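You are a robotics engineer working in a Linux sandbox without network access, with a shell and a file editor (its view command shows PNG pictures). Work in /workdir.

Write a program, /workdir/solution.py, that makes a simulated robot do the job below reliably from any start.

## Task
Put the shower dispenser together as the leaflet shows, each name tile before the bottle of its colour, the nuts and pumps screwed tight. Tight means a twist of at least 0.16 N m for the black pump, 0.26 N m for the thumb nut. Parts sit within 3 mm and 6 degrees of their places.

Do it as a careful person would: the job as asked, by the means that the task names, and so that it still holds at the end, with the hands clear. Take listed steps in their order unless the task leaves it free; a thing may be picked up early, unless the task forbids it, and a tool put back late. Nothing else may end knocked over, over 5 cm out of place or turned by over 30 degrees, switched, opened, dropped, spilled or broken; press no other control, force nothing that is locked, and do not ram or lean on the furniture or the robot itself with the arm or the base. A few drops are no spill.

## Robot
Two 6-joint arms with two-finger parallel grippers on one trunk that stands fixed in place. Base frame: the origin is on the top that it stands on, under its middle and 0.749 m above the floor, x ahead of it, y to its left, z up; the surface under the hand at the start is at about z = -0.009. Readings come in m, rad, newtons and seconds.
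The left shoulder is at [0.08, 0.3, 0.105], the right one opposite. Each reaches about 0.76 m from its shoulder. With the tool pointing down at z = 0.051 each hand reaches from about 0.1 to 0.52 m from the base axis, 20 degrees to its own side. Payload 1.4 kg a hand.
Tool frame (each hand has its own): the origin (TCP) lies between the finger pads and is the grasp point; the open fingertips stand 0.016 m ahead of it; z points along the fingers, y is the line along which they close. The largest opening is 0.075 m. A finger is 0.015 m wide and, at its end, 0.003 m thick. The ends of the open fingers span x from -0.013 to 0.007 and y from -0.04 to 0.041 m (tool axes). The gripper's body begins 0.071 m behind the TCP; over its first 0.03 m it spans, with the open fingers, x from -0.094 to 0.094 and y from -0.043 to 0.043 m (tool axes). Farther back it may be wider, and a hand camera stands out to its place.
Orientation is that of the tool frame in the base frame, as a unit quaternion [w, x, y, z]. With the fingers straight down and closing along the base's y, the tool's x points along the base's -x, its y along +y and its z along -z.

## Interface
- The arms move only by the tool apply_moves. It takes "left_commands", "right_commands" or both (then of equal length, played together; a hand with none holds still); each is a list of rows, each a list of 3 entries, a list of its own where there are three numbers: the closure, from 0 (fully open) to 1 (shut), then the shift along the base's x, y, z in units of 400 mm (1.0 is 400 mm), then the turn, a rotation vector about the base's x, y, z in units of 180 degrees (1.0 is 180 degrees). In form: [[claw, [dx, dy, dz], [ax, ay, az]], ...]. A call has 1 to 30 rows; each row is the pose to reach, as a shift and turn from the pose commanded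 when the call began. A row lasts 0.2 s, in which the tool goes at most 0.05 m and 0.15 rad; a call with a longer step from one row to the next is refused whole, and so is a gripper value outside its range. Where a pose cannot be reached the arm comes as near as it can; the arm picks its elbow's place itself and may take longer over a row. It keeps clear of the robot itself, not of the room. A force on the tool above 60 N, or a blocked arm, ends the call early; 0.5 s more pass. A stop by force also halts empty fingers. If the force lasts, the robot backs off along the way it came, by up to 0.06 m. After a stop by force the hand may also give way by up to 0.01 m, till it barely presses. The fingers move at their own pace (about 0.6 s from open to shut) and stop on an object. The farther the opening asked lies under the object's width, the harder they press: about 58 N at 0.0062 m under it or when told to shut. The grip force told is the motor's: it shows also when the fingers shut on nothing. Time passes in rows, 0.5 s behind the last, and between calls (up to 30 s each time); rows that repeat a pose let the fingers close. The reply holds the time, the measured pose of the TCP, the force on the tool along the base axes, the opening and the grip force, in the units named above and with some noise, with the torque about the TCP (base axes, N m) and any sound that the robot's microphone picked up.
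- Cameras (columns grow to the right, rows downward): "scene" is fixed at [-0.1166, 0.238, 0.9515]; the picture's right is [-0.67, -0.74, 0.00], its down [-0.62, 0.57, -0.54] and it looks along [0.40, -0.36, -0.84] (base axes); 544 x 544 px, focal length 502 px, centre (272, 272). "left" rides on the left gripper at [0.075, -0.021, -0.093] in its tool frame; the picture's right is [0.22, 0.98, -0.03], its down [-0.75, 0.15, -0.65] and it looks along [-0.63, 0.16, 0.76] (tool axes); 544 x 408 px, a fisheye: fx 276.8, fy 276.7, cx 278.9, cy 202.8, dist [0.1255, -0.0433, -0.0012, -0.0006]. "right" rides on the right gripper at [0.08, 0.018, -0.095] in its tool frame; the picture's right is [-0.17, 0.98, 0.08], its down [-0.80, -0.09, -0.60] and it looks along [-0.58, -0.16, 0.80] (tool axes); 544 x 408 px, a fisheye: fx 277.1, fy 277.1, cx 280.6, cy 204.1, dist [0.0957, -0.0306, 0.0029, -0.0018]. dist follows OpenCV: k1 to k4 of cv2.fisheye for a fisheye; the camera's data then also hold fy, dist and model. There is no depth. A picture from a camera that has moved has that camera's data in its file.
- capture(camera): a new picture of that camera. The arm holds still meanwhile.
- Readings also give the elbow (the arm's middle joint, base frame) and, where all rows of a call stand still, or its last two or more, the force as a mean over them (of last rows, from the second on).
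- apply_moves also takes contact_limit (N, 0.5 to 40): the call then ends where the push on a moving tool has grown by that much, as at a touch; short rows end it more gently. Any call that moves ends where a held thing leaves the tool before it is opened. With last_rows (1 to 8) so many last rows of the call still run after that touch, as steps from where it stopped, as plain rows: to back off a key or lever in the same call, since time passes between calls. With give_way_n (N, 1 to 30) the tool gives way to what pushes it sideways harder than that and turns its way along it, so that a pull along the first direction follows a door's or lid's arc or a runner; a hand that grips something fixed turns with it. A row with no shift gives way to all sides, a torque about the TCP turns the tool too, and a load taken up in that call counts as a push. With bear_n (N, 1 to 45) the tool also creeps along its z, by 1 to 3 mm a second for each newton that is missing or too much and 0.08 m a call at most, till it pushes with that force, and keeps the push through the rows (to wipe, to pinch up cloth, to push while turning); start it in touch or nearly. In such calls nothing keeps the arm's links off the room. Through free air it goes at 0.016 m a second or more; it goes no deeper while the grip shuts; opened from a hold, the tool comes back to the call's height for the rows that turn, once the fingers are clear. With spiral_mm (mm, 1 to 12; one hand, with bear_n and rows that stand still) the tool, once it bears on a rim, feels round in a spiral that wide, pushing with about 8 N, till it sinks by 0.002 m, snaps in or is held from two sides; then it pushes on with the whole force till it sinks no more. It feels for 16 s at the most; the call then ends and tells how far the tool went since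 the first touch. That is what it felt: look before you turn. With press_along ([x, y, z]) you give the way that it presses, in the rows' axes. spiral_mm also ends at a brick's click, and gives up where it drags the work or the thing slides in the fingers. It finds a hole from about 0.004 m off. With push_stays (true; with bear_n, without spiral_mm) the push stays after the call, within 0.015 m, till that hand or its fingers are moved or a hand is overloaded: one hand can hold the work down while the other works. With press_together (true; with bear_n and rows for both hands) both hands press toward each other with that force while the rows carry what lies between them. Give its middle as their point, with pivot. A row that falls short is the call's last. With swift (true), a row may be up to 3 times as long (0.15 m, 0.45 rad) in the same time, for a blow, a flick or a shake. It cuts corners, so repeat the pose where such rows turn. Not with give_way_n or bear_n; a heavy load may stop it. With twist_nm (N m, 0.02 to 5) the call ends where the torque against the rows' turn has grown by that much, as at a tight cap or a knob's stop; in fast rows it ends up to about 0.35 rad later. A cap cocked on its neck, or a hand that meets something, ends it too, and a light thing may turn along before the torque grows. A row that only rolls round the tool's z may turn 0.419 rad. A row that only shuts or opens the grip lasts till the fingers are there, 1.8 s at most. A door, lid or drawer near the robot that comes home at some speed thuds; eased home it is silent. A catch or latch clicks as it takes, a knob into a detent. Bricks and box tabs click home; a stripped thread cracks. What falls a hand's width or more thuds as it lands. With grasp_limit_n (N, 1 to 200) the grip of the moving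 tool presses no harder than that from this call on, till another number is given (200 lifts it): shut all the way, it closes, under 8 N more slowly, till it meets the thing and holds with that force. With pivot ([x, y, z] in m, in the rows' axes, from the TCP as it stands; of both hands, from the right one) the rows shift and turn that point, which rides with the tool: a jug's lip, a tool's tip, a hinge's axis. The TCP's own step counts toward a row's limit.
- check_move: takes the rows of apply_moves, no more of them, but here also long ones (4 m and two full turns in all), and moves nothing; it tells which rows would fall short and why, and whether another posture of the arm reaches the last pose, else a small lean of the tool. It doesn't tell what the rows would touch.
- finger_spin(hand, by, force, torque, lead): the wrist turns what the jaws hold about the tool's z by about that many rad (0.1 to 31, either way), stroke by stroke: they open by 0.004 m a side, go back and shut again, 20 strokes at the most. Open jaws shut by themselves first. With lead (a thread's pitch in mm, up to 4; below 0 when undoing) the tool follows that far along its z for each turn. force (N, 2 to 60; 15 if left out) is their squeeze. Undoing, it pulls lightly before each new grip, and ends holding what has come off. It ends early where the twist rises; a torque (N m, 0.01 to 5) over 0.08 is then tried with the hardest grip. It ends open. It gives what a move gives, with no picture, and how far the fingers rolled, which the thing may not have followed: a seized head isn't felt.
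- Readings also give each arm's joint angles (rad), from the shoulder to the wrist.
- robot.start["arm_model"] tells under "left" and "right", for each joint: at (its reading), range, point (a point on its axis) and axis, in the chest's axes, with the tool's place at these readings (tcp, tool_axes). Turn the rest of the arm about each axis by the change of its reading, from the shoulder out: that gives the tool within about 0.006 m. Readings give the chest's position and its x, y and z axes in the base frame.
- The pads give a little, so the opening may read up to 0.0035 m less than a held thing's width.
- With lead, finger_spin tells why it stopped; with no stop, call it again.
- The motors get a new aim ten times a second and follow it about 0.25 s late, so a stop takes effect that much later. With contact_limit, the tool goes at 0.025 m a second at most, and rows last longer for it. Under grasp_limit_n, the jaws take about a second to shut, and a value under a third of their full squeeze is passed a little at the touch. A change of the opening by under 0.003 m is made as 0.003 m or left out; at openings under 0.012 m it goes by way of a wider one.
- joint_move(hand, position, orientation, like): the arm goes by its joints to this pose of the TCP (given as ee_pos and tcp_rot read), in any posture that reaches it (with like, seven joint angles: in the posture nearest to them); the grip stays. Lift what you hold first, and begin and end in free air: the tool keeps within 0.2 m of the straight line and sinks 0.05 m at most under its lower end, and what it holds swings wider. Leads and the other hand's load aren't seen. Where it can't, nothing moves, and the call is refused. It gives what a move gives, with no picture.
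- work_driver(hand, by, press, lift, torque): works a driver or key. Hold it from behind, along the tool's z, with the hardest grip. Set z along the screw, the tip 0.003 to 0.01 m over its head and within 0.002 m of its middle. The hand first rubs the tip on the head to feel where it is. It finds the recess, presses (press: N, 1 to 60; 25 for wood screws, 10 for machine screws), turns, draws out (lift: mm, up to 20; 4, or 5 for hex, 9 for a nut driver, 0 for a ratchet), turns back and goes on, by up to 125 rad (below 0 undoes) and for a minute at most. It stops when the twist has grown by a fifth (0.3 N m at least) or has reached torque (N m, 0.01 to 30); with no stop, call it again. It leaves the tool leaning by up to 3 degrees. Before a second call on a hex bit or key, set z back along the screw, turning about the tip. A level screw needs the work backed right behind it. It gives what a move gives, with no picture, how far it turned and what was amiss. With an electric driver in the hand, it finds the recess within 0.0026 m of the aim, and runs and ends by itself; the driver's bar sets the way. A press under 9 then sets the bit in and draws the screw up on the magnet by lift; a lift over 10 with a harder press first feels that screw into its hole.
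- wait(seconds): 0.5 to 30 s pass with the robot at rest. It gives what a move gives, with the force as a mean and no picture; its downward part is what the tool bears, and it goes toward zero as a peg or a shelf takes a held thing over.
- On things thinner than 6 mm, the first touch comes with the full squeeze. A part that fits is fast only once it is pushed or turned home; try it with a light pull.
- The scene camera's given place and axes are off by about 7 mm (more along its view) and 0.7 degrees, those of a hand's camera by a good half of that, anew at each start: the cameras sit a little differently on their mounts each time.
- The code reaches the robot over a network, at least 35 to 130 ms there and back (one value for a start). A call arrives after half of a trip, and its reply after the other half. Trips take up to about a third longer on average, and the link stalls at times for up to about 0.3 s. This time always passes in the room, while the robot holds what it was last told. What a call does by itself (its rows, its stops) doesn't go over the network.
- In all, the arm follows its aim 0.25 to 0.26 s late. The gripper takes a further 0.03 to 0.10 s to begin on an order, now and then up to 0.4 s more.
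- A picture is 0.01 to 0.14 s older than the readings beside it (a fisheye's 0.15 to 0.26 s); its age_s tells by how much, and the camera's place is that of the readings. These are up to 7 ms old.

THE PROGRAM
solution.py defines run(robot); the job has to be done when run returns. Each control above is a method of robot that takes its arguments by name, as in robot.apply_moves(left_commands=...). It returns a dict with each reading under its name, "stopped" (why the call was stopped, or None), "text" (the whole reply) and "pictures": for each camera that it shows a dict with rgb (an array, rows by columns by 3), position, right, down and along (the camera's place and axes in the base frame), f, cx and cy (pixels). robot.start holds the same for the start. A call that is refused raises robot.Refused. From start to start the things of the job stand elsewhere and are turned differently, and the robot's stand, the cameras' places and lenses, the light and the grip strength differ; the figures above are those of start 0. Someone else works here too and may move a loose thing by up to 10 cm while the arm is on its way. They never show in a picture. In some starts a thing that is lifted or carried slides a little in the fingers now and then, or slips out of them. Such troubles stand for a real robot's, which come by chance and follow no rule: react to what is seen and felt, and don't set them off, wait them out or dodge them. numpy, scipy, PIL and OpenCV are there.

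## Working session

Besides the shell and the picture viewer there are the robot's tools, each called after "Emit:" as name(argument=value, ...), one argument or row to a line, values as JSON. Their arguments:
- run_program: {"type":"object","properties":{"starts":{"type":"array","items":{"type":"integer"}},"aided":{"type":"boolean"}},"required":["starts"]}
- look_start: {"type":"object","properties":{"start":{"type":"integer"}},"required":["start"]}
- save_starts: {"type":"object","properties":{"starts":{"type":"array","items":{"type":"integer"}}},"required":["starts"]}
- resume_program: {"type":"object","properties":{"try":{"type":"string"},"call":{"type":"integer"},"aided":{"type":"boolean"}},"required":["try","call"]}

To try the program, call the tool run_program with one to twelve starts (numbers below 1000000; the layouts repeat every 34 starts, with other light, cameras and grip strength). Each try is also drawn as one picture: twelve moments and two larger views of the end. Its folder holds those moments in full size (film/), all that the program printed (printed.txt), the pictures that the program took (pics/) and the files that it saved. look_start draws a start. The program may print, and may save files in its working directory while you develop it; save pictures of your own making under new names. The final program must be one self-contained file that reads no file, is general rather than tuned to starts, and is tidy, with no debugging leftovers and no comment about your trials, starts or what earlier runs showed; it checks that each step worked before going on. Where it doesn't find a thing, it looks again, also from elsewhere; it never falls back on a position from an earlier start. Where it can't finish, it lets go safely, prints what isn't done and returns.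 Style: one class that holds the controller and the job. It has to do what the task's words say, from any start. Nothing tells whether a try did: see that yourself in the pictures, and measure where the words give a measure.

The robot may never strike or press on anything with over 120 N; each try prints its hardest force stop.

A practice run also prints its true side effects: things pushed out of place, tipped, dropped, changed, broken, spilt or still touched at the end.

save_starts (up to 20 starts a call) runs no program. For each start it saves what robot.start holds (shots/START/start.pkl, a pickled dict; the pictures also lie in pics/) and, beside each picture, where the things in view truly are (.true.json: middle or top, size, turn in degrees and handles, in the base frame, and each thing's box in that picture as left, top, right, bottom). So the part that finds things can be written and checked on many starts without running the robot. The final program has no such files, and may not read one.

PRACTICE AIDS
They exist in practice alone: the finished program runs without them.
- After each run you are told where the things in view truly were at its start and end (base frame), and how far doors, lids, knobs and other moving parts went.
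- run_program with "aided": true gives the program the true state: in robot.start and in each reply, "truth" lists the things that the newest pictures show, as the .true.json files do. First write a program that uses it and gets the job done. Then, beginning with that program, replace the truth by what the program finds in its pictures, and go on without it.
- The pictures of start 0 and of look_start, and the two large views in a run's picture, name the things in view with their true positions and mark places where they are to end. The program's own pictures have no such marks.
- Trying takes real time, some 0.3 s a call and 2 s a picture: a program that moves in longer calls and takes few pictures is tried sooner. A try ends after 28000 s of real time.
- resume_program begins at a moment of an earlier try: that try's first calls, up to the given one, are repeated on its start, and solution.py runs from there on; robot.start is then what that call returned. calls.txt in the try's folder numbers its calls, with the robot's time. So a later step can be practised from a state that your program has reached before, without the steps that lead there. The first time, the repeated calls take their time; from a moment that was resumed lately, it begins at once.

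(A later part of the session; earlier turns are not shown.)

```bash
cd /workdir && cat src/30_vision.py src/35_calibration.py src/40_finding.py
```

```text
# ---------------------------------------------------------------- pictures

def make_view(picture):
    """A picture with its lens and its camera's pose as the robot reads it."""
    pose = shift(*picture["position"])
    left, _, right = np.linalg.svd(np.c_[picture["right"], picture["down"], picture["along"]])
    pose[:3, :3] = left @ right
    return Record(rgb=cv2.GaussianBlur(np.asarray(picture["rgb"], np.uint8), (0, 0), 0.6), pose=pose,
                  focal=np.array([picture["f"], picture["fy"]]),
                  centre=np.array([picture["cx"], picture["cy"]]), bend=np.r_[picture["dist"][::-1], 1])


def project(view, points):
    local = (points - view.pose[:3, 3]) @ view.pose[:3, :3]
    aside = length(local[..., :2]) + 1e-12
    angle = np.arctan2(aside, local[..., 2])
    radius = angle * np.polyval(view.bend, np.minimum(angle ** 2, 2))
    return local[..., :2] * (radius / aside)[..., None] * view.focal + view.centre


def sample(image, pixels, mode=cv2.INTER_LINEAR):
    """The image at an array of pixel positions; zero outside it."""
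    if not pixels.size:
        return np.zeros(pixels.shape[:-1] + image.shape[2:], image.dtype)
    values = cv2.remap(image, pixels.astype(np.float32).reshape(len(pixels), -1, 2), None, mode)
    return values.reshape(pixels.shape[:-1] + image.shape[2:])


def free_mask(view):
    """Non-zero where the picture shows neither the hand nor its own border."""
    mask = np.zeros(view.rgb.shape[:2], np.uint8)
    mask[3:-3, 3:-3] = 1
    rows, columns = np.indices(mask.shape)
    mask[np.hypot(columns - view.centre[0], rows - view.centre[1]) > 1.1 * view.focal[0]] = 0
    tool, opening = view.pose @ invert(view.arm.camera), view.opening
    sections = ((0.016, -0.006, 0.003), (-0.012, -0.03, 0.008), (-0.06, -0.075, 0.028), (-0.08, -0.075, 0.028))
    hulls = [[(x, sign * (opening / 2 + y), z) for z, back, thick in pair for x in (back, 0.0055) for y in (0, thick)]
             for sign in (1, -1) for pair in zip(sections, sections[1:])]
    hulls.append(list(itertools.product((-0.1, 0.005), (-0.06, 0, 0.06), (-0.06, -0.2))))
    for hull in hulls:
        outline = cv2.convexHull(project(view, apply(tool, np.array(hull))).round().astype(np.int32))
        cv2.fillConvexPoly(mask, outline, 0)
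    return cv2.erode(mask, np.ones((5, 5), np.uint8))


def in_sight(view, points, blockers=()):
    """Which points the view shows, given things that may hide them."""
    seen = sample(view.free, project(view, points), cv2.INTER_NEAREST) > 0
    if seen.any() and len(blockers):
        eye, middle = view.pose[:3, 3], points[seen].mean(0)
        centres = np.array([centre_of(thing) for thing in blockers]) - eye
        along = np.clip(centres @ unit(middle - eye), 0, length(middle - eye))
        aside = length(centres - along[:, None] * unit(middle - eye)) - length(points[seen] - middle).max()
        for thing, distance in zip(blockers, aside):
            if distance < thing.shape.radius:
                seen[seen] = ~hidden_by(thing.shape, thing.pose, eye, points[seen], 0.001)
    return seen


def outline(view, shape, pose, blockers=()):
    """The shape's visible edge points, their outward normals in the picture and their contrasts."""
    eye = (view.pose[:3, 3] - pose[:3, 3]) @ pose[:3, :3]
    points, tangent, face, beyond, rounding, contrast = np.split(shape.edges, [3, 6, 9, 12, 13], 1)
    toward = unit(eye - points)
    outward = np.cross(tangent, toward)
    crease = (dot(beyond, toward) > 0) & (dot(beyond, face) < 0.5)
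    seen = (dot(face, toward) >= 0) & (length(outward) > 0.3) & ~(crease & (rounding[:, 0] > 0))
    seen &= ~(crease & ((dot(beyond, toward) > dot(face, toward)) | contrast.any(1)))
    outward = unit(outward)
    local = points + rounding * outward
    world = apply(pose, local)
    seen[seen] = in_sight(view, world[seen], blockers)
    seen[seen] = ~hidden_by(shape, pose, view.pose[:3, 3], world[seen], -0.0018)
    pixels = project(view, world[seen])
    along = unit(project(view, apply(pose, local[seen] + 1e-4 * tangent[seen])) - pixels)
    return Record(view=view, points=local[seen], pixels=pixels, along=along,
                  normals=along[:, ::-1] * [-1, 1], contrast=contrast[seen], index=np.flatnonzero(seen))


def edge_strength(trace, offsets):
    """For each edge point, how much the picture looks like that edge at offsets along its normal."""
    steps = np.r_[offsets[0] - 1, offsets[0] - 0.5, offsets, offsets[-1] + 0.5, offsets[-1] + 1]
    pixels = trace.pixels[:, None] + steps[:, None] * trace.normals[:, None]
    lanes = np.array([sample(trace.view.rgb, pixels + k * trace.along[:, None]) for k in (-1.5, 0, 1.5)], np.float32)
    lanes /= lanes.mean((0, 2), keepdims=True) + 20
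    profile = lanes.mean(0)
    across = profile[:, :-4] - profile[:, 4:]
    lengthwise = length(lanes[0] - lanes[2])[:, 2:-2] / 1.5
    strength = np.where(trace.contrast.any(1)[:, None], dot(across, trace.contrast[:, None]), length(across))
    free = sample(trace.view.free, pixels[:, 2:-2], cv2.INTER_NEAREST)
    return np.maximum(strength - lengthwise, 0) * free


def edge_candidates(trace, reach, keep=3):
    """Offsets (px) and weights of the best few edges near each edge point."""
    offsets = np.arange(-np.ceil(reach), np.ceil(reach) + 0.1, 0.5)
    strength = edge_strength(trace, offsets)
    before, at, after = strength[:, :-2], strength[:, 1:-1], strength[:, 2:]
    peaks = np.where((at > before) & (at >= after) & (np.minimum(before, after) > 0), at, 0)
    places = offsets[1:-1] + 0.25 * (after - before) / np.maximum(2 * at - before - after, 1e-6) * (peaks > 0)
    best = np.argsort(-peaks, 1)[:, :keep]
    peaks = np.take_along_axis(peaks, best, 1)
    weights = peaks ** 2 / (peaks ** 2 + 0.06 ** 2) * np.sqrt(peaks / (peaks[:, :1] + 1e-9))
    return np.take_along_axis(places, best, 1), weights


def agreement(trace):
    """For each edge point, from 0 to 1, how well an edge in the picture bears it out."""
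    places, weights = edge_candidates(trace, 3)
    return (weights * np.exp(-(places / 1.3) ** 2)).max(1)


def fit_outline(views, shape, pose, spread, reaches, blockers=(), growth=0.0):
    """Move the shape until its outline lies on edges of the pictures.

    spread (6 x n) spans the likely steps from the given pose, and growth is the likely
    change in size; reaches (m) says how far to look for edges in each round. Gives the
    pose, the factor in size, the number of edge points in sight and the share found.
    """
    spread = np.block([[spread, np.zeros((6, 1))], [np.zeros(spread.shape[1]), growth]])
    moved = np.zeros(spread.shape[1])
    start, pieces = pose, [(shape.solids, shape.edges)]
    for reach in reaches:
        traces = [t for t in (outline(v, shape, pose, blockers) for v in views) if len(t.points) > 3]
        if not traces:
            break
        for trace in traces:
            world = apply(pose, trace.points)
            span = max(2.0, reach * trace.view.focal[0] / length(world - trace.view.pose[:3, 3]).mean())
            trace.places, trace.weights = edge_candidates(trace, span)
            slope = dot(project(trace.view, world + 1e-4 * np.eye(3)[:, None]) - trace.pixels, trace.normals).T / 1e-4
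            lever = world - pose[:3, 3]
            trace.slope = np.c_[slope, np.cross(lever, slope), dot(lever, slope)] @ spread
            trace.span = np.full((len(world), 1), span)
        slope, places, weights, span = (np.vstack([getattr(t, name) for t in traces])
                                        for name in ("slope", "places", "weights", "span"))
        step = np.zeros_like(moved)
        for share in (0.7, 0.5, 0.35, 0.25, 0.25):
            width = np.maximum(share * span, 0.7)
            pull = weights * np.exp(-0.5 * ((places - (slope @ step)[:, None]) / width) ** 2)
            pull /= (pull.sum(1, keepdims=True) + 0.3) * width ** 2
            step = np.linalg.solve(slope.T @ (slope * pull.sum(1)[:, None]) + np.eye(len(step)),
                                   slope.T @ dot(pull, places) - moved)
        moved += step
        pose, shape = nudge(start, spread[:6] @ moved), make_shape(pieces, 1 + spread[6] @ moved)
    found = np.concatenate([agreement(outline(v, shape, pose, blockers)) for v in views] + [[]])
    return Record(pose=pose, factor=1 + spread[6] @ moved, count=len(found), share=found.sum() / (len(found) + 5))
# ---------------------------------------------------------------- calibration

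CELL = 0.002
MAP_X, MAP_Y = np.arange(-0.2, 0.8, CELL), np.arange(-0.92, 0.92, CELL)


def map_pixels(view, height):
    """Where each cell of the table map, raised to the given height, lies in the picture."""
    x, y = np.meshgrid(MAP_X[::4] + 1.5 * CELL, MAP_Y[::4] + 1.5 * CELL, indexing="ij")
    points = np.stack([x, y, np.full_like(x, height)], -1)
    ray = view.pose[:3, 3] - points
    layers = np.dstack([project(view, points), length(ray) / ray[..., 2]]).astype(np.float32)
    layers = cv2.resize(layers, (len(MAP_Y), len(MAP_X)))
    pixels = np.ascontiguousarray(layers[..., :2])
    return pixels, sample(view.free, pixels, cv2.INTER_NEAREST) * (layers[..., 2] < 2.2)


def table_pattern(view):
    """The faint pattern of the table as seen from above, and where a whole patch of it shows."""
    pixels, seen = map_pixels(view, 0)
    grey = sample(np.log(cv2.cvtColor(view.rgb, cv2.COLOR_RGB2GRAY).astype(np.float32) + 8), pixels)
    detail = cv2.GaussianBlur(grey, (0, 0), 0.7) - cv2.GaussianBlur(grey, (0, 0), 3)
    usable = cv2.erode(seen * (np.abs(detail) < 0.11), np.ones((27, 27), np.uint8))
    return np.clip(128 + 1000 * detail, 0, 255).astype(np.uint8), usable[::12, ::12].copy()


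def patch_offset(patch, window):
    """How far from the window's middle the patch fits, or None if that isn't clear."""
    scores = cv2.matchTemplate(window, patch, cv2.TM_CCOEFF_NORMED)
    _, best, _, (column, row) = cv2.minMaxLoc(scores)
    near = scores[row - 1:row + 2, column - 1:column + 2]
    if best < 0.7 or near.shape != (3, 3):
        return None
    mixed = (near[0, 2] + near[2, 0] - near[0, 0] - near[2, 2]) / 4
    sharpness = np.array([[3 * best - near[:, 1].sum(), mixed], [mixed, 3 * best - near[1].sum()]])
    if np.linalg.eigvalsh(sharpness)[0] < 0.04:
        return None
    fine = np.linalg.solve(sharpness, [near[2, 1] - near[0, 1], near[1, 2] - near[1, 0]]) / 2
    return fine + [row, column] - len(scores) // 2


def match_table(views, reach):
    """Rows of two view numbers and the rays by which both see one spot of the table."""
    patterns, usable = zip(*(table_pattern(view) for view in views))
    usable = np.array(usable)
    eyes = np.array([view.pose[:3, 3] for view in views])
    matches = []
    for i, j in np.argwhere(usable[:, 4:-4, 4:-4].sum(0) > 1) + 4:
        spot = np.array([MAP_X[12 * i], MAP_Y[12 * j], 0])
        first, *others = sorted(np.flatnonzero(usable[:, i, j]), key=lambda n: length(eyes[n] - spot))
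        patch, window = (np.s_[12 * i - r:12 * i + r + 1, 12 * j - r:12 * j + r + 1] for r in (12, 12 + reach))
        for other in others:
            offset = patch_offset(patterns[first][patch], patterns[other][window])
            if offset is not None:
                matches.append(np.r_[first, other, unit(spot - eyes[first]) @ views[first].pose[:3, :3],
                                     unit(spot + np.r_[CELL * offset, 0] - eyes[other]) @ views[other].pose[:3, :3]])
    return np.array(matches).reshape(-1, 8)


def match_equations(poses, matches, tolerance):
    """Normal equations of the matches for a shift and turn of each camera."""
    first, second = matches[:, :2].T.astype(int)
    ray, seen = (np.einsum("nij,nj->ni", poses[n, :3, :3], r)
                 for n, r in ((first, matches[:, 2:5]), (second, matches[:, 5:])))
    ray /= ray[:, 2:]
    lever = -ray * poses[first, 2, 3:]
    baseline = poses[first, :3, 3] - poses[second, :3, 3]
    aside = unit(np.cross(seen, baseline))
    axes = np.stack([aside, np.cross(seen, aside)], 1)
    expected = unit(baseline + lever)[:, None]
    miss = dot(axes, expected)
    by_spot = (axes - miss[..., None] * expected) / length(baseline + lever)[:, None, None]
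    by_eye = by_spot - dot(by_spot, ray[:, None])[..., None] * Z
    rows = np.concatenate([by_eye, np.cross(lever[:, None], by_eye), -by_spot, np.cross(axes, seen[:, None]),
                           miss[..., None]], -1)
    rows *= (1 / tolerance / (2 + np.cumsum(miss ** 2, 1) / tolerance ** 2))[..., None]
    size = 6 * len(poses) + 1
    index = np.c_[6 * first[:, None] + np.arange(6), 6 * second[:, None] + np.arange(6), np.full(len(first), size - 1)]
    normal = np.bincount((index[:, :, None] * size + index[:, None]).ravel(),
                         (rows.swapaxes(1, 2) @ rows).ravel(), size ** 2).reshape(size, size)
    return normal[:-1, :-1], normal[:-1, -1]


def set_trim(arm, trim):
    arm.trim = trim
    arm.base = nudge(arm.stated_base, trim[BASE_TRIMS])
    arm.camera = nudge(arm.stated_camera, trim[CAMERA_TRIMS])


def read_joints(reply, name, side):
    swing, shoulder, _, elbow, pitch, yaw, roll = reply[name + "_joint angles"]
    return np.array([-side * swing, shoulder, elbow, pitch, side * (np.pi / 2 - yaw), -side * roll])


def make_arm(start, name, side):
    base = shift(0.06, 0.3 * side, 0.105)
    reading = read_joints(start, name, side)
    arm = Record(name=name, side=side, stated_base=base, reading=reading, command=reading, heading=0.0, closure=0.0,
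                 stated_camera=invert(tool_pose(base, reading)) @ make_view(start["pictures"][name]).pose,
                 part=None, grasp=None)
    set_trim(arm, TRIM_MEAN)
    return arm


def calibrate(arms, views, reaches):
    """Set the arms' trims and the views' poses so that all views agree on the table's pattern."""
    count = 6 * len(views)
    mean = np.r_[np.zeros(count), TRIM_MEAN, TRIM_MEAN]
    spread = np.r_[np.full(count, 0.07 * DEG), TRIM_SPREAD, TRIM_SPREAD]
    trims = dict(zip((arm.name for arm in arms), np.arange(count, len(mean)).reshape(2, -1)))
    state = np.r_[mean[:count], arms[0].trim, arms[1].trim]
    for reach in reaches:
        matches = match_table(views, reach)
        for tolerance in np.geomspace(0.002 * reach, 0.001 + 0.0001 * reach, 6 + reach // 5):
            effect = np.zeros((count, len(state)))
            for arm in arms:
                set_trim(arm, state[trims[arm.name]])
            for n, view in enumerate(views):
                arm, own = view.arm, np.s_[6 * n:6 * n + 6]
                q = view.reading + view.terms @ arm.trim[JOINT_TRIMS] + state[own]
                tool = tool_pose(arm.base, q)
                view.pose = tool @ arm.camera
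                by_base = np.eye(6)
                by_base[:3, 3:] = np.cross(view.pose[:3, 3] - arm.base[:3, 3], np.eye(3))
                effect[own, own] = jacobian(arm.base, q, view.pose[:3, 3])
                effect[own, trims[arm.name]] = np.c_[effect[own, own] @ view.terms,
                                                     np.kron(np.eye(2), tool[:3, :3]), by_base]
            normal, slope = match_equations(np.array([view.pose for view in views]), matches, tolerance)
            state = state - np.linalg.solve(effect.T @ normal @ effect + np.diag(spread ** -2),
                                            effect.T @ slope + (state - mean) / spread ** 2)
        for view in views:
            view.free = free_mask(view)
    return len(matches)
# ---------------------------------------------------------------- finding things

def flat(across, turning, up=0.0005, tipping=0.0):
    """Spread of a pose for fit_outline."""
    return np.diag([across, across, up, tipping, tipping, turning])


def paint(mask, points, value):
    """Fill the points' hull in a mask of the table map."""
    cells = (points[:, 1::-1] - [MAP_Y[0], MAP_X[0]]) / CELL
    cv2.fillConvexPoly(mask, cv2.convexHull(cells.astype(np.int32)), value)


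def bare_area(table, things):
    """A mask of the map: the table less what stands on it."""
    area = np.full((len(MAP_X), len(MAP_Y)), table is None, np.uint8)
    if table:
        paint(area, corners_of(table)[0], 1)
    for corners in itertools.chain(*map(corners_of, things)):
        if corners[:, 2].min() < 0.02 and corners[:, 2].max() > 0.0135:
            paint(area, corners, 0)
    return cv2.erode(area, np.ones((5, 5), np.uint8))


def mosaic_slopes(views, height, blockers):
    """Colour gradients along x and y of all views laid over each other at the given height."""
    total = np.zeros((len(MAP_X), len(MAP_Y), 3), np.float32)
    count = np.zeros(total.shape[:2], np.float32)
    solids = [corners for thing in blockers for corners in corners_of(thing) if corners[:, 2].max() > height + 0.02]
    for view in views:
        pixels, seen = map_pixels(view, height)
        eye = view.pose[:3, 3]
        for corners in solids:
            drop = np.clip(eye[2] - corners[:, 2:], 0.05, eye[2] - height)
            paint(seen, eye + (corners - eye) * (eye[2] - height) / drop, 0)
        detail = np.log(view.rgb + np.float32(15))
        detail -= cv2.blur(detail, (31, 31))
        cv2.accumulate(sample(detail, pixels), total, seen)
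        count += seen
    total /= count[..., None] + 1
    return [cv2.Sobel(total, -1, dx, 1 - dx, scale=0.25) for dx in (0, 1)]


def plan_view(shape, rest):
    """Height of the resting shape's main outline from above, and its points, directions and contrasts."""
    above = Record(pose=shift(0.01, 0.02, 20) @ turn("x", np.pi), focal=1, centre=1, bend=[1], free=np.ones((3, 3)))
    trace = outline(above, shape, rest)
    points = apply(rest, trace.points)
    level = np.abs(points[:, 2] - points[:, 2:]) < 0.009
    chosen = np.flatnonzero(level[level.sum(1).argmax()])
    chosen = chosen[np.linspace(0, len(chosen) - 1, min(len(chosen), 60)).astype(int)]
    directions = np.arctan2(-trace.normals[chosen, 1], trace.normals[chosen, 0])
    return points[chosen, 2].mean(), points[chosen], directions, trace.contrast[chosen]


def likely_poses(views, shape, rest, yaws, area, blockers, count):
    """The poses on the table, within the area (a mask of the map), that fit the pictures best."""
    height, points, directions, contrasts = plan_view(shape, rest)
    along_x, along_y = mosaic_slopes(views, height, blockers)
    rows, columns = np.nonzero(area)
    top, bottom, left, right = rows.min(), rows.max() + 1, columns.min(), columns.max() + 1
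    pad = int(length(points).max() / CELL) + 2

    @functools.cache
    def response(sector, contrast):
        cosine, sine = math.cos(sector * np.pi / 8), math.sin(sector * np.pi / 8)
        across, along = cosine * along_x + sine * along_y, cosine * along_y - sine * along_x
        if any(contrast):
            across, along = (cv2.transform(slope, -np.array([contrast])) for slope in (across, along))
        else:
            across, along = (np.sqrt(cv2.transform(slope ** 2, np.ones((1, 3)))) for slope in (across, along))
        strength = cv2.dilate(np.maximum(across - np.abs(along), 0), None) ** 2
        return np.pad((255 * strength / (strength + 0.07 ** 2)).astype(np.uint8), pad)

    best = np.zeros((bottom - top, right - left), np.float32)
    best_yaw = np.zeros_like(best)
    sides = (directions * 2 / np.pi).round().astype(int) % 4
    for yaw in np.arange(*yaws, 2.5 / pad):
        cells = (apply(turn("z", yaw), points)[:, :2] / CELL).round().astype(int) + pad
        sectors = ((directions + yaw) * 8 / np.pi).round() % np.where(contrasts.any(1), 16, 8)
        sums = [np.full(best.shape, 1 + 40 * n, np.uint16) for n in np.bincount(sides)]
        for (i, j), side, sector, contrast in zip(cells, sides, sectors, contrasts):
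            sums[side] += response(sector, tuple(contrast))[top + i:bottom + i, left + j:right + j]
        score = np.prod(sums, 0, np.float32)
        best_yaw[score > best] = yaw
        np.maximum(best, score, out=best)
    best *= area[top:bottom, left:right]
    poses = []
    for _ in range(count):
        j, i = cv2.minMaxLoc(best)[3]
        poses.append(shift(MAP_X[top + i], MAP_Y[left + j]) @ turn("z", float(best_yaw[i, j])) @ rest)
        cv2.circle(best, (j, i), 10, 0, -1)
    return poses


def best_views(views, thing, blockers, count=7):
    """The views that show most of the thing from nearby."""
    points = apply(thing.pose, thing.shape.edges[::9, :3])
    worth = [in_sight(v, points, blockers).mean() / length(v.pose[:3, 3] - centre_of(thing)) for v in views]
    return [views[n] for n in np.argsort(worth)[::-1][:count] if worth[n]]


def fit_leaflet(views, table, blockers):
    """The best fit of the leaflet, which stands in the far half of the table."""
    guesses = [make_thing("leaflet", table.pose @ shift(x, y, 0.007) @ turn("x", LEAFLET_SLOPE))
               for x, y in zip(*grid(np.linspace(-0.18, 0.18, 7), (0.1, 0.15, 0.2, 0.25)))]
    return max((fit_outline(best_views(views, guess, blockers), guess.shape, guess.pose, flat(0.04, 0.15, 0.002, 0.005),
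                            (0.06, 0.04, 0.03, 0.02, 0.01, 0.006), blockers, 0.05) for guess in guesses),
               key=lambda fit: fit.share)


def best_roll(views, thing, blockers):
    """The thing's pose, turned about its own axis to where it fits the views best."""
    poses = thing.pose @ turn("z", np.arange(0, 360, 12) * DEG)
    return max(poses, key=lambda pose: sum((agreement(outline(v, thing.shape, pose, blockers)) - 0.25).sum()
                                           for v in views))


def redness_at(views, points, blockers):
    """A number that is high for orange, near zero for cream and low for teal."""
    seen = np.vstack([sample(v.rgb, project(v, points))[in_sight(v, points, blockers)] for v in views]) + 3.0
    return np.median(np.log(seen[:, 0] / seen[:, 1])) if len(seen) else 0.0


def redness_of(views, thing, blockers):
    points = thing.shape.centre + np.array([(-0.4, 0, 0.2), (0, 0, 0.25), (0.4, 0, 0.2)]) * thing.shape.high
    return redness_at(views, apply(thing.pose, points), blockers)


def colour_order(views, leaflet, blockers):
    """For teal, cream and orange, the place (0 to 2 from the left) that step 2 of the leaflet gives it."""
    spots = apply(leaflet.pose, LEAFLET_BOTTLES * leaflet.shape.high)
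    return np.argsort([redness_at(views, spot[None], blockers) for spot in spots])
```

```bash
cd /workdir && cat src/45_grips.py src/50_motion.py src/55_paths.py src/60_seeing.py
```

```text
# ---------------------------------------------------------------- grips
# width: between the pads. turns: the ways round its axis (deg) in which the part is the same to the fingers.
# holds: the height of the point held, how far out on the fingers it lies, and what that costs.
# leans: of the tool against the part's axis (deg), the best one first; above zero the camera is on top.
# back: how far the open hand stands off. rise: how far over its seat the part is lined up.

GRIPS = {
    "bottle": Record(width=0.0475, turns=range(0, 360, 90), holds=((0.09, 0, 0), (0.07, 0, 0), (0.05, 0, 0.5)),
                     leans=(0, -70, -55, -40, -30, -20, -10, 15, 30, 45, 60, 80), back=0.055, rise=0.032,
                     weight=2.0, mouths=(0.02,), lever=0.024),
    "bar": Record(width=0.038, turns=(0, 180), holds=((0.006, 0.008, 0), (0.006, 0.0115, 2)),
                  leans=(0, -40, -30, -20, -10, 10, 20, 30, 40), back=0.035, rise=0.034,
                  weight=1.5, mouths=(0.022, 0.012), lever=0.09),
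    "nut": Record(width=0.026, turns=range(0, 360, 15), holds=((0.0105, 0.008, 0), (0.0125, 0.008, 0.5)),
                  leans=(0, -50, -40, -30, -20, -10, 10, 20, 35), back=0.035, rise=0.018,
                  weight=0.3, mouths=(0.01,), lever=0.0),
    "pump": Record(width=0.031, turns=range(0, 360, 12), holds=((0.011, 0.007, 0), (0.014, 0.01, 0.7)),
                   leans=(-60, -84, -72, -48, 48, 60, 72, 84), back=0.04, rise=0.105,
                   weight=0.2, mouths=(0.095,), lever=0.0),
    "tile": Record(width=0.046, turns=(90, 270), holds=((0.026, 0.007, 0), (0.03, 0.009, 0.5), (0.027, 0.0138, 2)),
                   leans=(-35, -75, -60, -45, -25, -15, 0, 15, 35, 45, 55, 70), back=0.035, rise=0.02,
                   weight=0.1, mouths=(0.01,), lever=0.03),
}


def grips_of(part, scale):
    """The tool's poses (way x turn) in the part's frame by which it can be held, and their costs."""
    spec = GRIPS[part.kind]
    ways = np.array([(*hold, lean * DEG) for hold in spec.holds for lean in spec.leans])
    height, out, cost, lean = ways.T[..., None]
    grips = (shift(z=height * scale) @ turn("z", np.array(spec.turns) * DEG) @ turn("y", np.pi + lean)
             @ shift(0.002, 0, -out))
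    hand = hand_balls(0, spec.width * scale + 0.012)
    centres = apply(part.pose @ grips, hand[:, :3]).reshape(-1, len(hand), 3)
    free = clearance(np.dstack([centres, np.tile(hand[:, 3], (len(centres), 1))]), part).reshape(grips.shape[:2])
    out_of_sight = 60 * np.maximum(-height * np.sin(lean) - 0.025, 0)
    return grips, np.where(free > 0.003, cost + out_of_sight + (np.abs(lean) - np.abs(lean[0])) ** 2, np.inf)
# ---------------------------------------------------------------- the job

PARKED = np.array([0, -0.65, 1.7, 1.35, 0, 0])
# Postures (shoulder to roll) that keep the hand high and near its base, and the swings to look from.
SURVEY = (((-0.1, 1.3, 1.45, -0.8, 1.9), (-1.4, -0.7, 0, 0.7, 1.4)), ((-0.5, 1.9, 1.45, -1.2, 1.7), (1.2, 0, -1.2)),
          ((-0.3, 1.45, 1.45, 0, 0), (-0.8, 0, 0.8)), ((-0.5, 1.9, 1.45, 1.2, -1.7), (1.2, 0, -1.2)),
          ((-0.1, 1.3, 1.45, 0.8, -1.9), (-1.4, -0.7, 0, 0.7, 1.4)))


class DispenserAssembly:
    """Controls both arms and does the job. A step that doesn't work raises RuntimeError."""

    def __init__(self, robot):
        self.robot = robot
        self.random = np.random.default_rng(0)
        self.arms = [make_arm(robot.start, "left", 1), make_arm(robot.start, "right", -1)]
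        self.things = []
        self.stand = self.table = self.order = self.reply = None
        self.scale = 1.0
        self.read(robot.start)

    # ------------------------------------------------------------ moving

    def read(self, reply):
        """Take in the readings and work out where the hands truly are."""
        self.reply = reply
        for arm in self.arms:
            reading = read_joints(reply, arm.name, arm.side)
            arm.heading = np.clip(arm.heading + (reading[0] - arm.reading[0]) / TRIM_MEAN[10], -1, 1)
            arm.reading = reading
            arm.q = reading + self.error(arm, reading)
            arm.tool = tool_pose(arm.base, arm.q)
            arm.opening = reply[arm.name + "_gripper_width"]
            if arm.part:
                arm.part.pose = arm.tool @ invert(arm.grasp)

    def error(self, arm, q):
        return error_terms(q, arm.heading) @ arm.trim[JOINT_TRIMS]

    def sag(self, arm, q):
        """How far the joints give under the part that the hand holds."""
        weight = GRIPS[arm.part.kind].weight if arm.part else 0.0
        return -weight * jacobian(arm.base, q, tool_pose(arm.base, q)[:3, 3])[2] / STIFFNESS

    def send(self, arm, aims, **options):
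        """Command these true joint angles, one row for each."""
        if not (self.room(arm, np.array(aims)) > -0.1).all():
            raise RuntimeError("a pose is out of reach")
        commands = np.clip([q - self.error(arm, q) - self.sag(arm, q) for q in aims], JOINT_LOW, JOINT_HIGH)
        commands = subdivide([arm.command, *commands], 0.048)
        for first in range(0, len(commands), 30):
            origin, batch = tool_pose(arm.stated_base, arm.command), commands[first:first + 30]
            steps = [gap(origin, pose) for pose in tool_pose(arm.stated_base, batch)]
            rows = [[arm.closure, (step[:3] / 0.4).tolist(), (step[3:] / np.pi).tolist()] for step in steps]
            self.read(self.robot.apply_moves(**{arm.name + "_commands": rows}, **options))
            arm.command = batch[-1]
            if self.reply["stopped"]:
                arm.command = arm.reading
                raise RuntimeError(self.reply["stopped"])

    def follow(self, arm, aims):
        """Move through these joint angles, each joint's command leading by its friction."""
        lead = 0.8 * DEAD_BAND * np.tanh(np.diff([arm.q, *aims], axis=0) * len(aims) / 0.004)
        self.send(arm, [*(aims + lead), aims[-1] + lead[-1], aims[-1]])

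    def glide(self, arm, goal, step=0.008):
        """Move the tool in a straight line, by step (m) in each row."""
        self.follow(arm, joint_angles(arm.base, between(arm.tool, goal, step)))

    def settle(self, arm, goal, tolerance=0.001, point=0 * Z, lever=0.03):
        """Coax a few joints at a time through their friction until this point of the tool is where it should be.

        Turns count as at the given lever; what the shoulder alone can make good counts little.
        """
        gain, goal = np.full((2, 6), 1.35), goal @ shift(*point)
        effect = jacobian(arm.base, arm.q, goal[:3, 3])
        weights = np.diag([1, 1, 0.25, 0.02, 0.02, lever])
        weights[:2, 2] = -effect[:2, 1] / effect[2, 1]
        choices = weights @ effect * JOINT_SETS[:, None]
        for _ in range(16):
            miss = weights @ gap(arm.tool @ shift(*point), goal)
            if length(miss) < tolerance:
                return
            steps = np.linalg.pinv(choices) @ miss * JOINT_SETS
            left = np.c_[dot(choices, steps[:, None]) - miss, 0.0015 * length(choices)]
            step, start = steps[length(left).argmin()], arm.q
            way = (step > 0).astype(int), range(6)
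            self.send(arm, [start + 1.4 * step + np.sign(step) * gain[way] * DEAD_BAND, start + step])
            done = (arm.q - start) * step / (step ** 2 + 1e-12)
            gain[way] += (0.15 * (done < 0.4) - 0.12 * (done > 1.4)) * (step != 0)

    def dip(self, arm, depth):
        """Lower or raise the hand by the shoulder alone, which keeps its aim."""
        angle = -depth / jacobian(arm.base, arm.q, arm.tool[:3, 3])[2, 1]
        self.follow(arm, arm.q + np.outer(np.linspace(0, angle, 5)[1:], np.eye(6)[1]))

    def open_to(self, arm, opening, force=200):
        arm.closure = float(np.clip(1 - opening / FULL_OPENING, 0, 1))
        for _ in range(4):
            self.send(arm, [arm.q] * 2, grasp_limit_n=force)
            if abs(arm.opening - opening) < 0.003 or self.reply[arm.name + "_finger_force"] > min(0.8 * force, 25):
                return
    # ------------------------------------------------------------ keeping clear

    def other(self, arm):
        return self.arms[arm is self.arms[0]]

    def besides(self, *excepted):
        return [thing for thing in self.things if not any(thing is other for other in excepted)]

    def room(self, arm, q):
        """How far the joints are from their limits; negative where they can't take these angles."""
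        points, axes, _ = linkage(shift(), q)
        outreach = dot(points[..., 4, :], np.cross(axes[..., 1, :], Z))
        q = q - arm.trim[:6]
        room = np.minimum(q - JOINT_LOW, JOINT_HIGH - q).min(-1) - 0.03
        return np.where(outreach > 0.06, room, -1.0)

    def balls(self, arm, q, opening=None):
        """Balls that fill the hand (as it is, or empty with this opening) and the arm, for each row of joint angles."""
        points, axes, tool = linkage(arm.base, q)
        local = hand_balls(arm.side, opening or arm.opening)
        if arm.part and not opening:
            edges = arm.part.shape.edges[::7]
            local = np.r_[local, np.c_[apply(invert(arm.grasp), edges[:, :3]), edges[:, 12]]]
        hand = np.dstack([apply(tool, local[:, :3]), np.tile(local[:, 3], (len(q), 1))])
        return hand, link_balls(points, axes)

    def clearances(self, arm, q, things, opening=None):
        """For each row of joint angles, the distances (up to 0.04) to each thing, to both arms and to the table."""
        hand, links = self.balls(arm, q, opening)
        balls = np.concatenate([hand, links[:, 1:]], 1)
        columns = [clearance(balls, thing) for thing in things]
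        other = self.other(arm)
        others = np.concatenate(self.balls(other, other.q[None]), 1)[:, np.r_[0, -18:0]]
        for first, second in ((hand[:, ::-3], links[:, :3]), (balls[:, np.r_[0:-18:4, -18:0]], others)):
            spacing = length(first[:, :, None, :3] - second[:, None, :, :3])
            columns.append((spacing - first[:, :, None, 3] - second[:, None, :, 3]).min((1, 2)))
        columns.append((balls[..., 2] - balls[..., 3]).min(1))
        return np.minimum(np.stack(columns, 1), 0.04)

    def route(self, arm, goal):
        """A clear joint path to the goal: the shortest in a random road map, whose roads are tested as needed."""
        ends, things = np.array([arm.q, goal]), self.besides(arm.part)
        tightest = self.clearances(arm, ends, things) - 0.002
        least_room = min(0, self.room(arm, ends).min()) - 0.001

        def clear(q):
            away = length(tool_pose(arm.base, q)[:, None, :3, 3] - tool_pose(arm.base, ends)[:, :3, 3])
            margin = np.minimum((tightest + 0.12 * away[..., None]).min(1), 0.02)
            return (self.clearances(arm, q, things) > margin).all(1) & (self.room(arm, q) > least_room)

        for count in (0, 150, 400, 900):
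            nodes = self.random.dirichlet([0.4] * 3, count) @ [*ends, PARKED]
            nodes += self.random.normal(size=(count, 6)) * self.random.uniform(0.03, 0.2 + count / 1500, (count, 1))
            nodes = np.r_[ends, nodes[clear(nodes)]]
            roads = length((nodes[:, None] - nodes) * [1, 1, 0.8, 0.6, 0.5, 0.3]) + 0.05
            path = shortest_way(roads ** (1 + count / 1000), lambda pair: clear(subdivide(nodes[pair], 0.008)).all())
            if path:
                return nodes[path]
        raise RuntimeError("there is no clear way for the %s arm" % arm.name)

    def travel(self, arm, goal):
        """Go to these joint angles by a clear way, slowly where it is tight."""
        if not self.other(arm).part and goal is not PARKED:
            self.park(self.other(arm))
        path, aims = self.route(arm, goal), []
        for leg in zip(path, path[1:]):
            steps = subdivide(leg, 0.004)
            free = self.clearances(arm, steps, self.besides(arm.part)).min(1)
            rows = np.cumsum(0.004 / np.clip(1.1 * np.minimum(free, 0.008 * np.arange(len(free), 0, -1)), 0.008, 1))
            aims.extend(steps[np.flatnonzero(np.diff(np.floor(rows), append=-1))])
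        self.follow(arm, np.array(aims))

    def park(self, arm):
        if np.abs(arm.q - PARKED).max() > 0.1:
            self.travel(arm, PARKED)
    # ------------------------------------------------------------ seeing

    def look(self, arm):
        """A picture from the hand's camera, with the camera's true pose."""
        view = make_view(self.robot.capture(camera=arm.name)["pictures"][arm.name])
        view.arm, view.opening, view.reading, view.pose = arm, arm.opening, arm.reading, arm.tool @ arm.camera
        view.terms = error_terms(arm.reading, arm.heading)
        view.free = free_mask(view)
        return view

    def viewpoint(self, arm, point, distance, dislike, blockers):
        """Cost and joint angles of a good place to see the point from; dislike rates the directions from it."""
        around, tilt, far, roll, up, aside = self.random.uniform(
            (-np.pi, 0.1, 0.85, -np.pi, -0.45, -0.4), (np.pi, 1.3, 1.6, np.pi, -0.15, 0.4), (2500, 6)).T
        cameras = (shift(*point) @ turn("z", around) @ turn("y", tilt + np.pi) @ shift(z=-far * distance)
                   @ turn("z", roll) @ turn("x", up) @ turn("y", aside))
        q = joint_angles(arm.base, cameras @ invert(arm.camera))
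        cost = far + dislike(unit(cameras[:, :3, 3] - point)) + 0.1 * length(q - arm.q)
        for thing in blockers:
            cost += 2 * hidden_by(thing.shape, thing.pose, point, cameras[:, :3, 3], 0.003)
        fit = np.flatnonzero(self.room(arm, q) > 0)
        fit = fit[self.clearances(arm, q[fit], self.things).min(1) > 0.03]
        return min(((cost[n], arm, q[n]) for n in fit), key=lambda option: option[0], default=(np.inf, arm, None))

    def look_at(self, point, distance, count, excepted=None, arms=None):
        """Pictures of the point from different sides."""
        views = []

        def dislike(ways):
            return (np.arccos(ways[:, 2]) - 0.5) ** 2 + sum(
                np.maximum(0.7 - length(ways - unit(view.pose[:3, 3] - point)), 0) for view in views)

        for _ in range(count):
            options = [self.viewpoint(arm, point, distance, dislike, self.besides(excepted))
                       for arm in arms or self.arms]
            _, arm, q = min(options, key=lambda option: option[0] + 0.4 * (length(option[1].q - PARKED) < 0.2))
            if q is not None:
                self.travel(arm, q)
                views.append(self.look(arm))
        return views

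    def survey(self, views):
        """Add pictures of the table from high up, from all postures that the walls allow and that are new."""
        for arm in self.arms:
            for q in (np.r_[swing, posture] for posture, swings in SURVEY for swing in swings):
                options = q - np.outer(np.arange(0, 0.6, 0.1), [arm.side, 0, 0, 0, 0, 0])
                for q in options[self.clearances(arm, options, self.things).min(1) > 0.025][:1]:
                    if all(view.arm is not arm or length(view.reading - q) > 0.3 for view in views):
                        self.travel(arm, q)
                        views.append(self.look(arm))

    def refit(self, views, thing, reaches=(0.006, 0.004, 0.003)):
        """Correct the pose of a thing that lies loose, and say what share of its outline is there."""
        blockers = self.besides(thing)
        views = best_views(views, thing, blockers)
        spread, rolls = flat(reaches[0], 0.15), thing.kind == "pump" and len(views) > 1
        if len(views) > 1:
            spread = flat(reaches[0], 0.15, 0.003 if thing.kind in ("pump", "bar", "tile") else 0.001,
                          0.12 if rolls else 0.005)
        fit = fit_outline(views, thing.shape, thing.pose, spread, reaches, blockers)
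        if rolls and fit.share > 0.25:
            thing.pose = fit.pose
            fit = fit_outline(views, thing.shape, best_roll(views, thing, blockers), spread, reaches, blockers)
        thing.pose = fit.pose
        return fit.share

    def measure_stand(self, views, stand, reaches):
        """Correct the stand's pose and size, and say what share of its outline is there."""
        blockers = self.besides(stand)
        fit = fit_outline(best_views(views, stand, blockers, 12), stand.shape, stand.pose, flat(0.005, 0.05),
                          reaches, blockers, 0.05)
        stand.pose, stand.shape = fit.pose, make_shape([(stand.shape.solids, stand.shape.edges)], fit.factor)
        return fit.share

    def all_of(self, kind):
        return [thing for thing in self.things if thing.kind == kind]

    def missing(self, kind):
        return STOCK[kind][0] - len(self.all_of(kind))

    def adopt(self, views, kind, poses):
        """Add things of this kind near those of the poses that the views bear out."""
        guesses = [make_thing(kind, pose, self.scale) for pose in poses]
        shares = [self.refit(views, guess) for guess in guesses]
        for share, guess in sorted(zip(shares, guesses), key=lambda pair: -pair[0]):
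            core = np.r_[corners_of(guess)[0].mean(0), 0][None, None]
            taken = any(clearance(core, thing)[0] < 0.008 * (thing.kind == kind) for thing in self.things)
            if share > STOCK[kind][1] and self.missing(kind) and not taken:
                guess.redness = redness_of(best_views(views, guess, self.things), guess, self.things)
                self.things.append(guess)

    def search(self, views, kind, ways=1):
        """Look through the views for what is missing of this kind, lying in its usual way or in more ways."""
        if kind == "tile":
            self.adopt(views, kind, [holder.pose @ self.scaled(x, 0, 0.006)
                                     for holder in self.all_of("tile holder") for x in PLACES])
        if self.missing(kind):
            shape, area = make_thing(kind, None, self.scale).shape, bare_area(self.table, self.things)
            self.adopt(views, kind, [pose for rest in rests_of(kind, self.scale)[:ways] for pose in likely_poses(
                views, shape, rest, (0, 2 * np.pi), area, self.things, 8 * self.missing(kind))])

    def scaled(self, x, y, z):
        return shift(x * self.scale, y * self.scale, z * self.scale)

    def find_stand(self, views):
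        """Find the stand, and round it the table and the room that the arms may use."""
        self.things = robot_fixtures(self.arms)
        area = bare_area(None, self.things)
        guesses = [make_thing("stand", pose, scale) for scale in (0.95, 1.05) for pose in likely_poses(
            views, make_thing("stand", None, scale).shape, shift(), FACING, area, self.things, 2)]
        shares = [self.measure_stand(views, guess, (0.012, 0.006, 0.004, 0.003)) for guess in guesses]
        if max(shares) < STOCK["stand"][1]:
            raise RuntimeError("the stand is not to be seen")
        self.stand, self.table = guesses[np.argmax(shares)], make_thing("table", None)
        area = np.hypot(MAP_X[:, None] - self.stand.pose[0, 3], MAP_Y - self.stand.pose[1, 3]) < 0.1
        self.table.pose = likely_poses(views, self.table.shape, shift(), FACING, area, self.things, 1)[0]
        self.things += [self.stand, make_thing("walls", self.table.pose)]

    def recalibrate(self, views):
        calibrate(self.arms, views, (8, 3))
        self.read(self.reply)
        self.measure_stand(views, self.stand, (0.008, 0.004, 0.002, 0.002))
        self.scale = self.stand.shape.radius / make_thing("stand", None).shape.radius

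    def take_stock(self):
        """Calibrate the arms, read the leaflet and find all things."""
        sides = [box((0, side * 1.59, 0), (2, 2, 2), 9) for side in (1, -1)]
        self.things, views = robot_fixtures(self.arms) + [make_thing("walls", shift(), pieces=sides)], []
        for arm in self.arms:
            path = np.array([arm.q, arm.q, arm.q, PARKED])
            path[1:3, 1:4] = (0, 1.3, 1.45), PARKED[1:4]
            self.follow(arm, subdivide(path, 0.04))
            self.open_to(arm, 0.013)
        self.survey(views)
        calibrate(self.arms, views, (32, 10))
        self.read(self.reply)
        self.find_stand(views)
        self.survey(views)
        self.recalibrate(views)
        fit = fit_leaflet(views, self.table, self.things)
        leaflet = make_thing("leaflet", fit.pose, fit.factor)
        self.order = colour_order(best_views(views, leaflet, self.things), leaflet, self.things)
        self.things.append(leaflet)
        for kind in STOCK:
            self.search(views, kind, 1 + (kind == "pump holder"))
        self.things += [make_thing("bar rest", shift(*bar.pose[:2, 3]) @ turn("z", yaw_of(bar.pose)), self.scale)
                        for bar in self.all_of("bar")]
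        for arm in self.arms[::-1]:
            for swing, reach in ((0.3, 0.3), (-0.2, 0.42), (-0.8, 0.42), (-0.9, 0.25)):
                spot = arm.base @ turn("z", swing * arm.side) @ shift(reach, 0, -0.1)
                views += self.look_at(spot[:3, 3], 0.2, 2, arms=[arm])
        self.recalibrate(views)
        for thing in self.besides(self.stand):
            if thing.kind in STOCK:
                thing.shape = make_thing(thing.kind, None, self.scale).shape
                self.refit(views, thing, (0.008, 0.004, 0.003))
        return views
```

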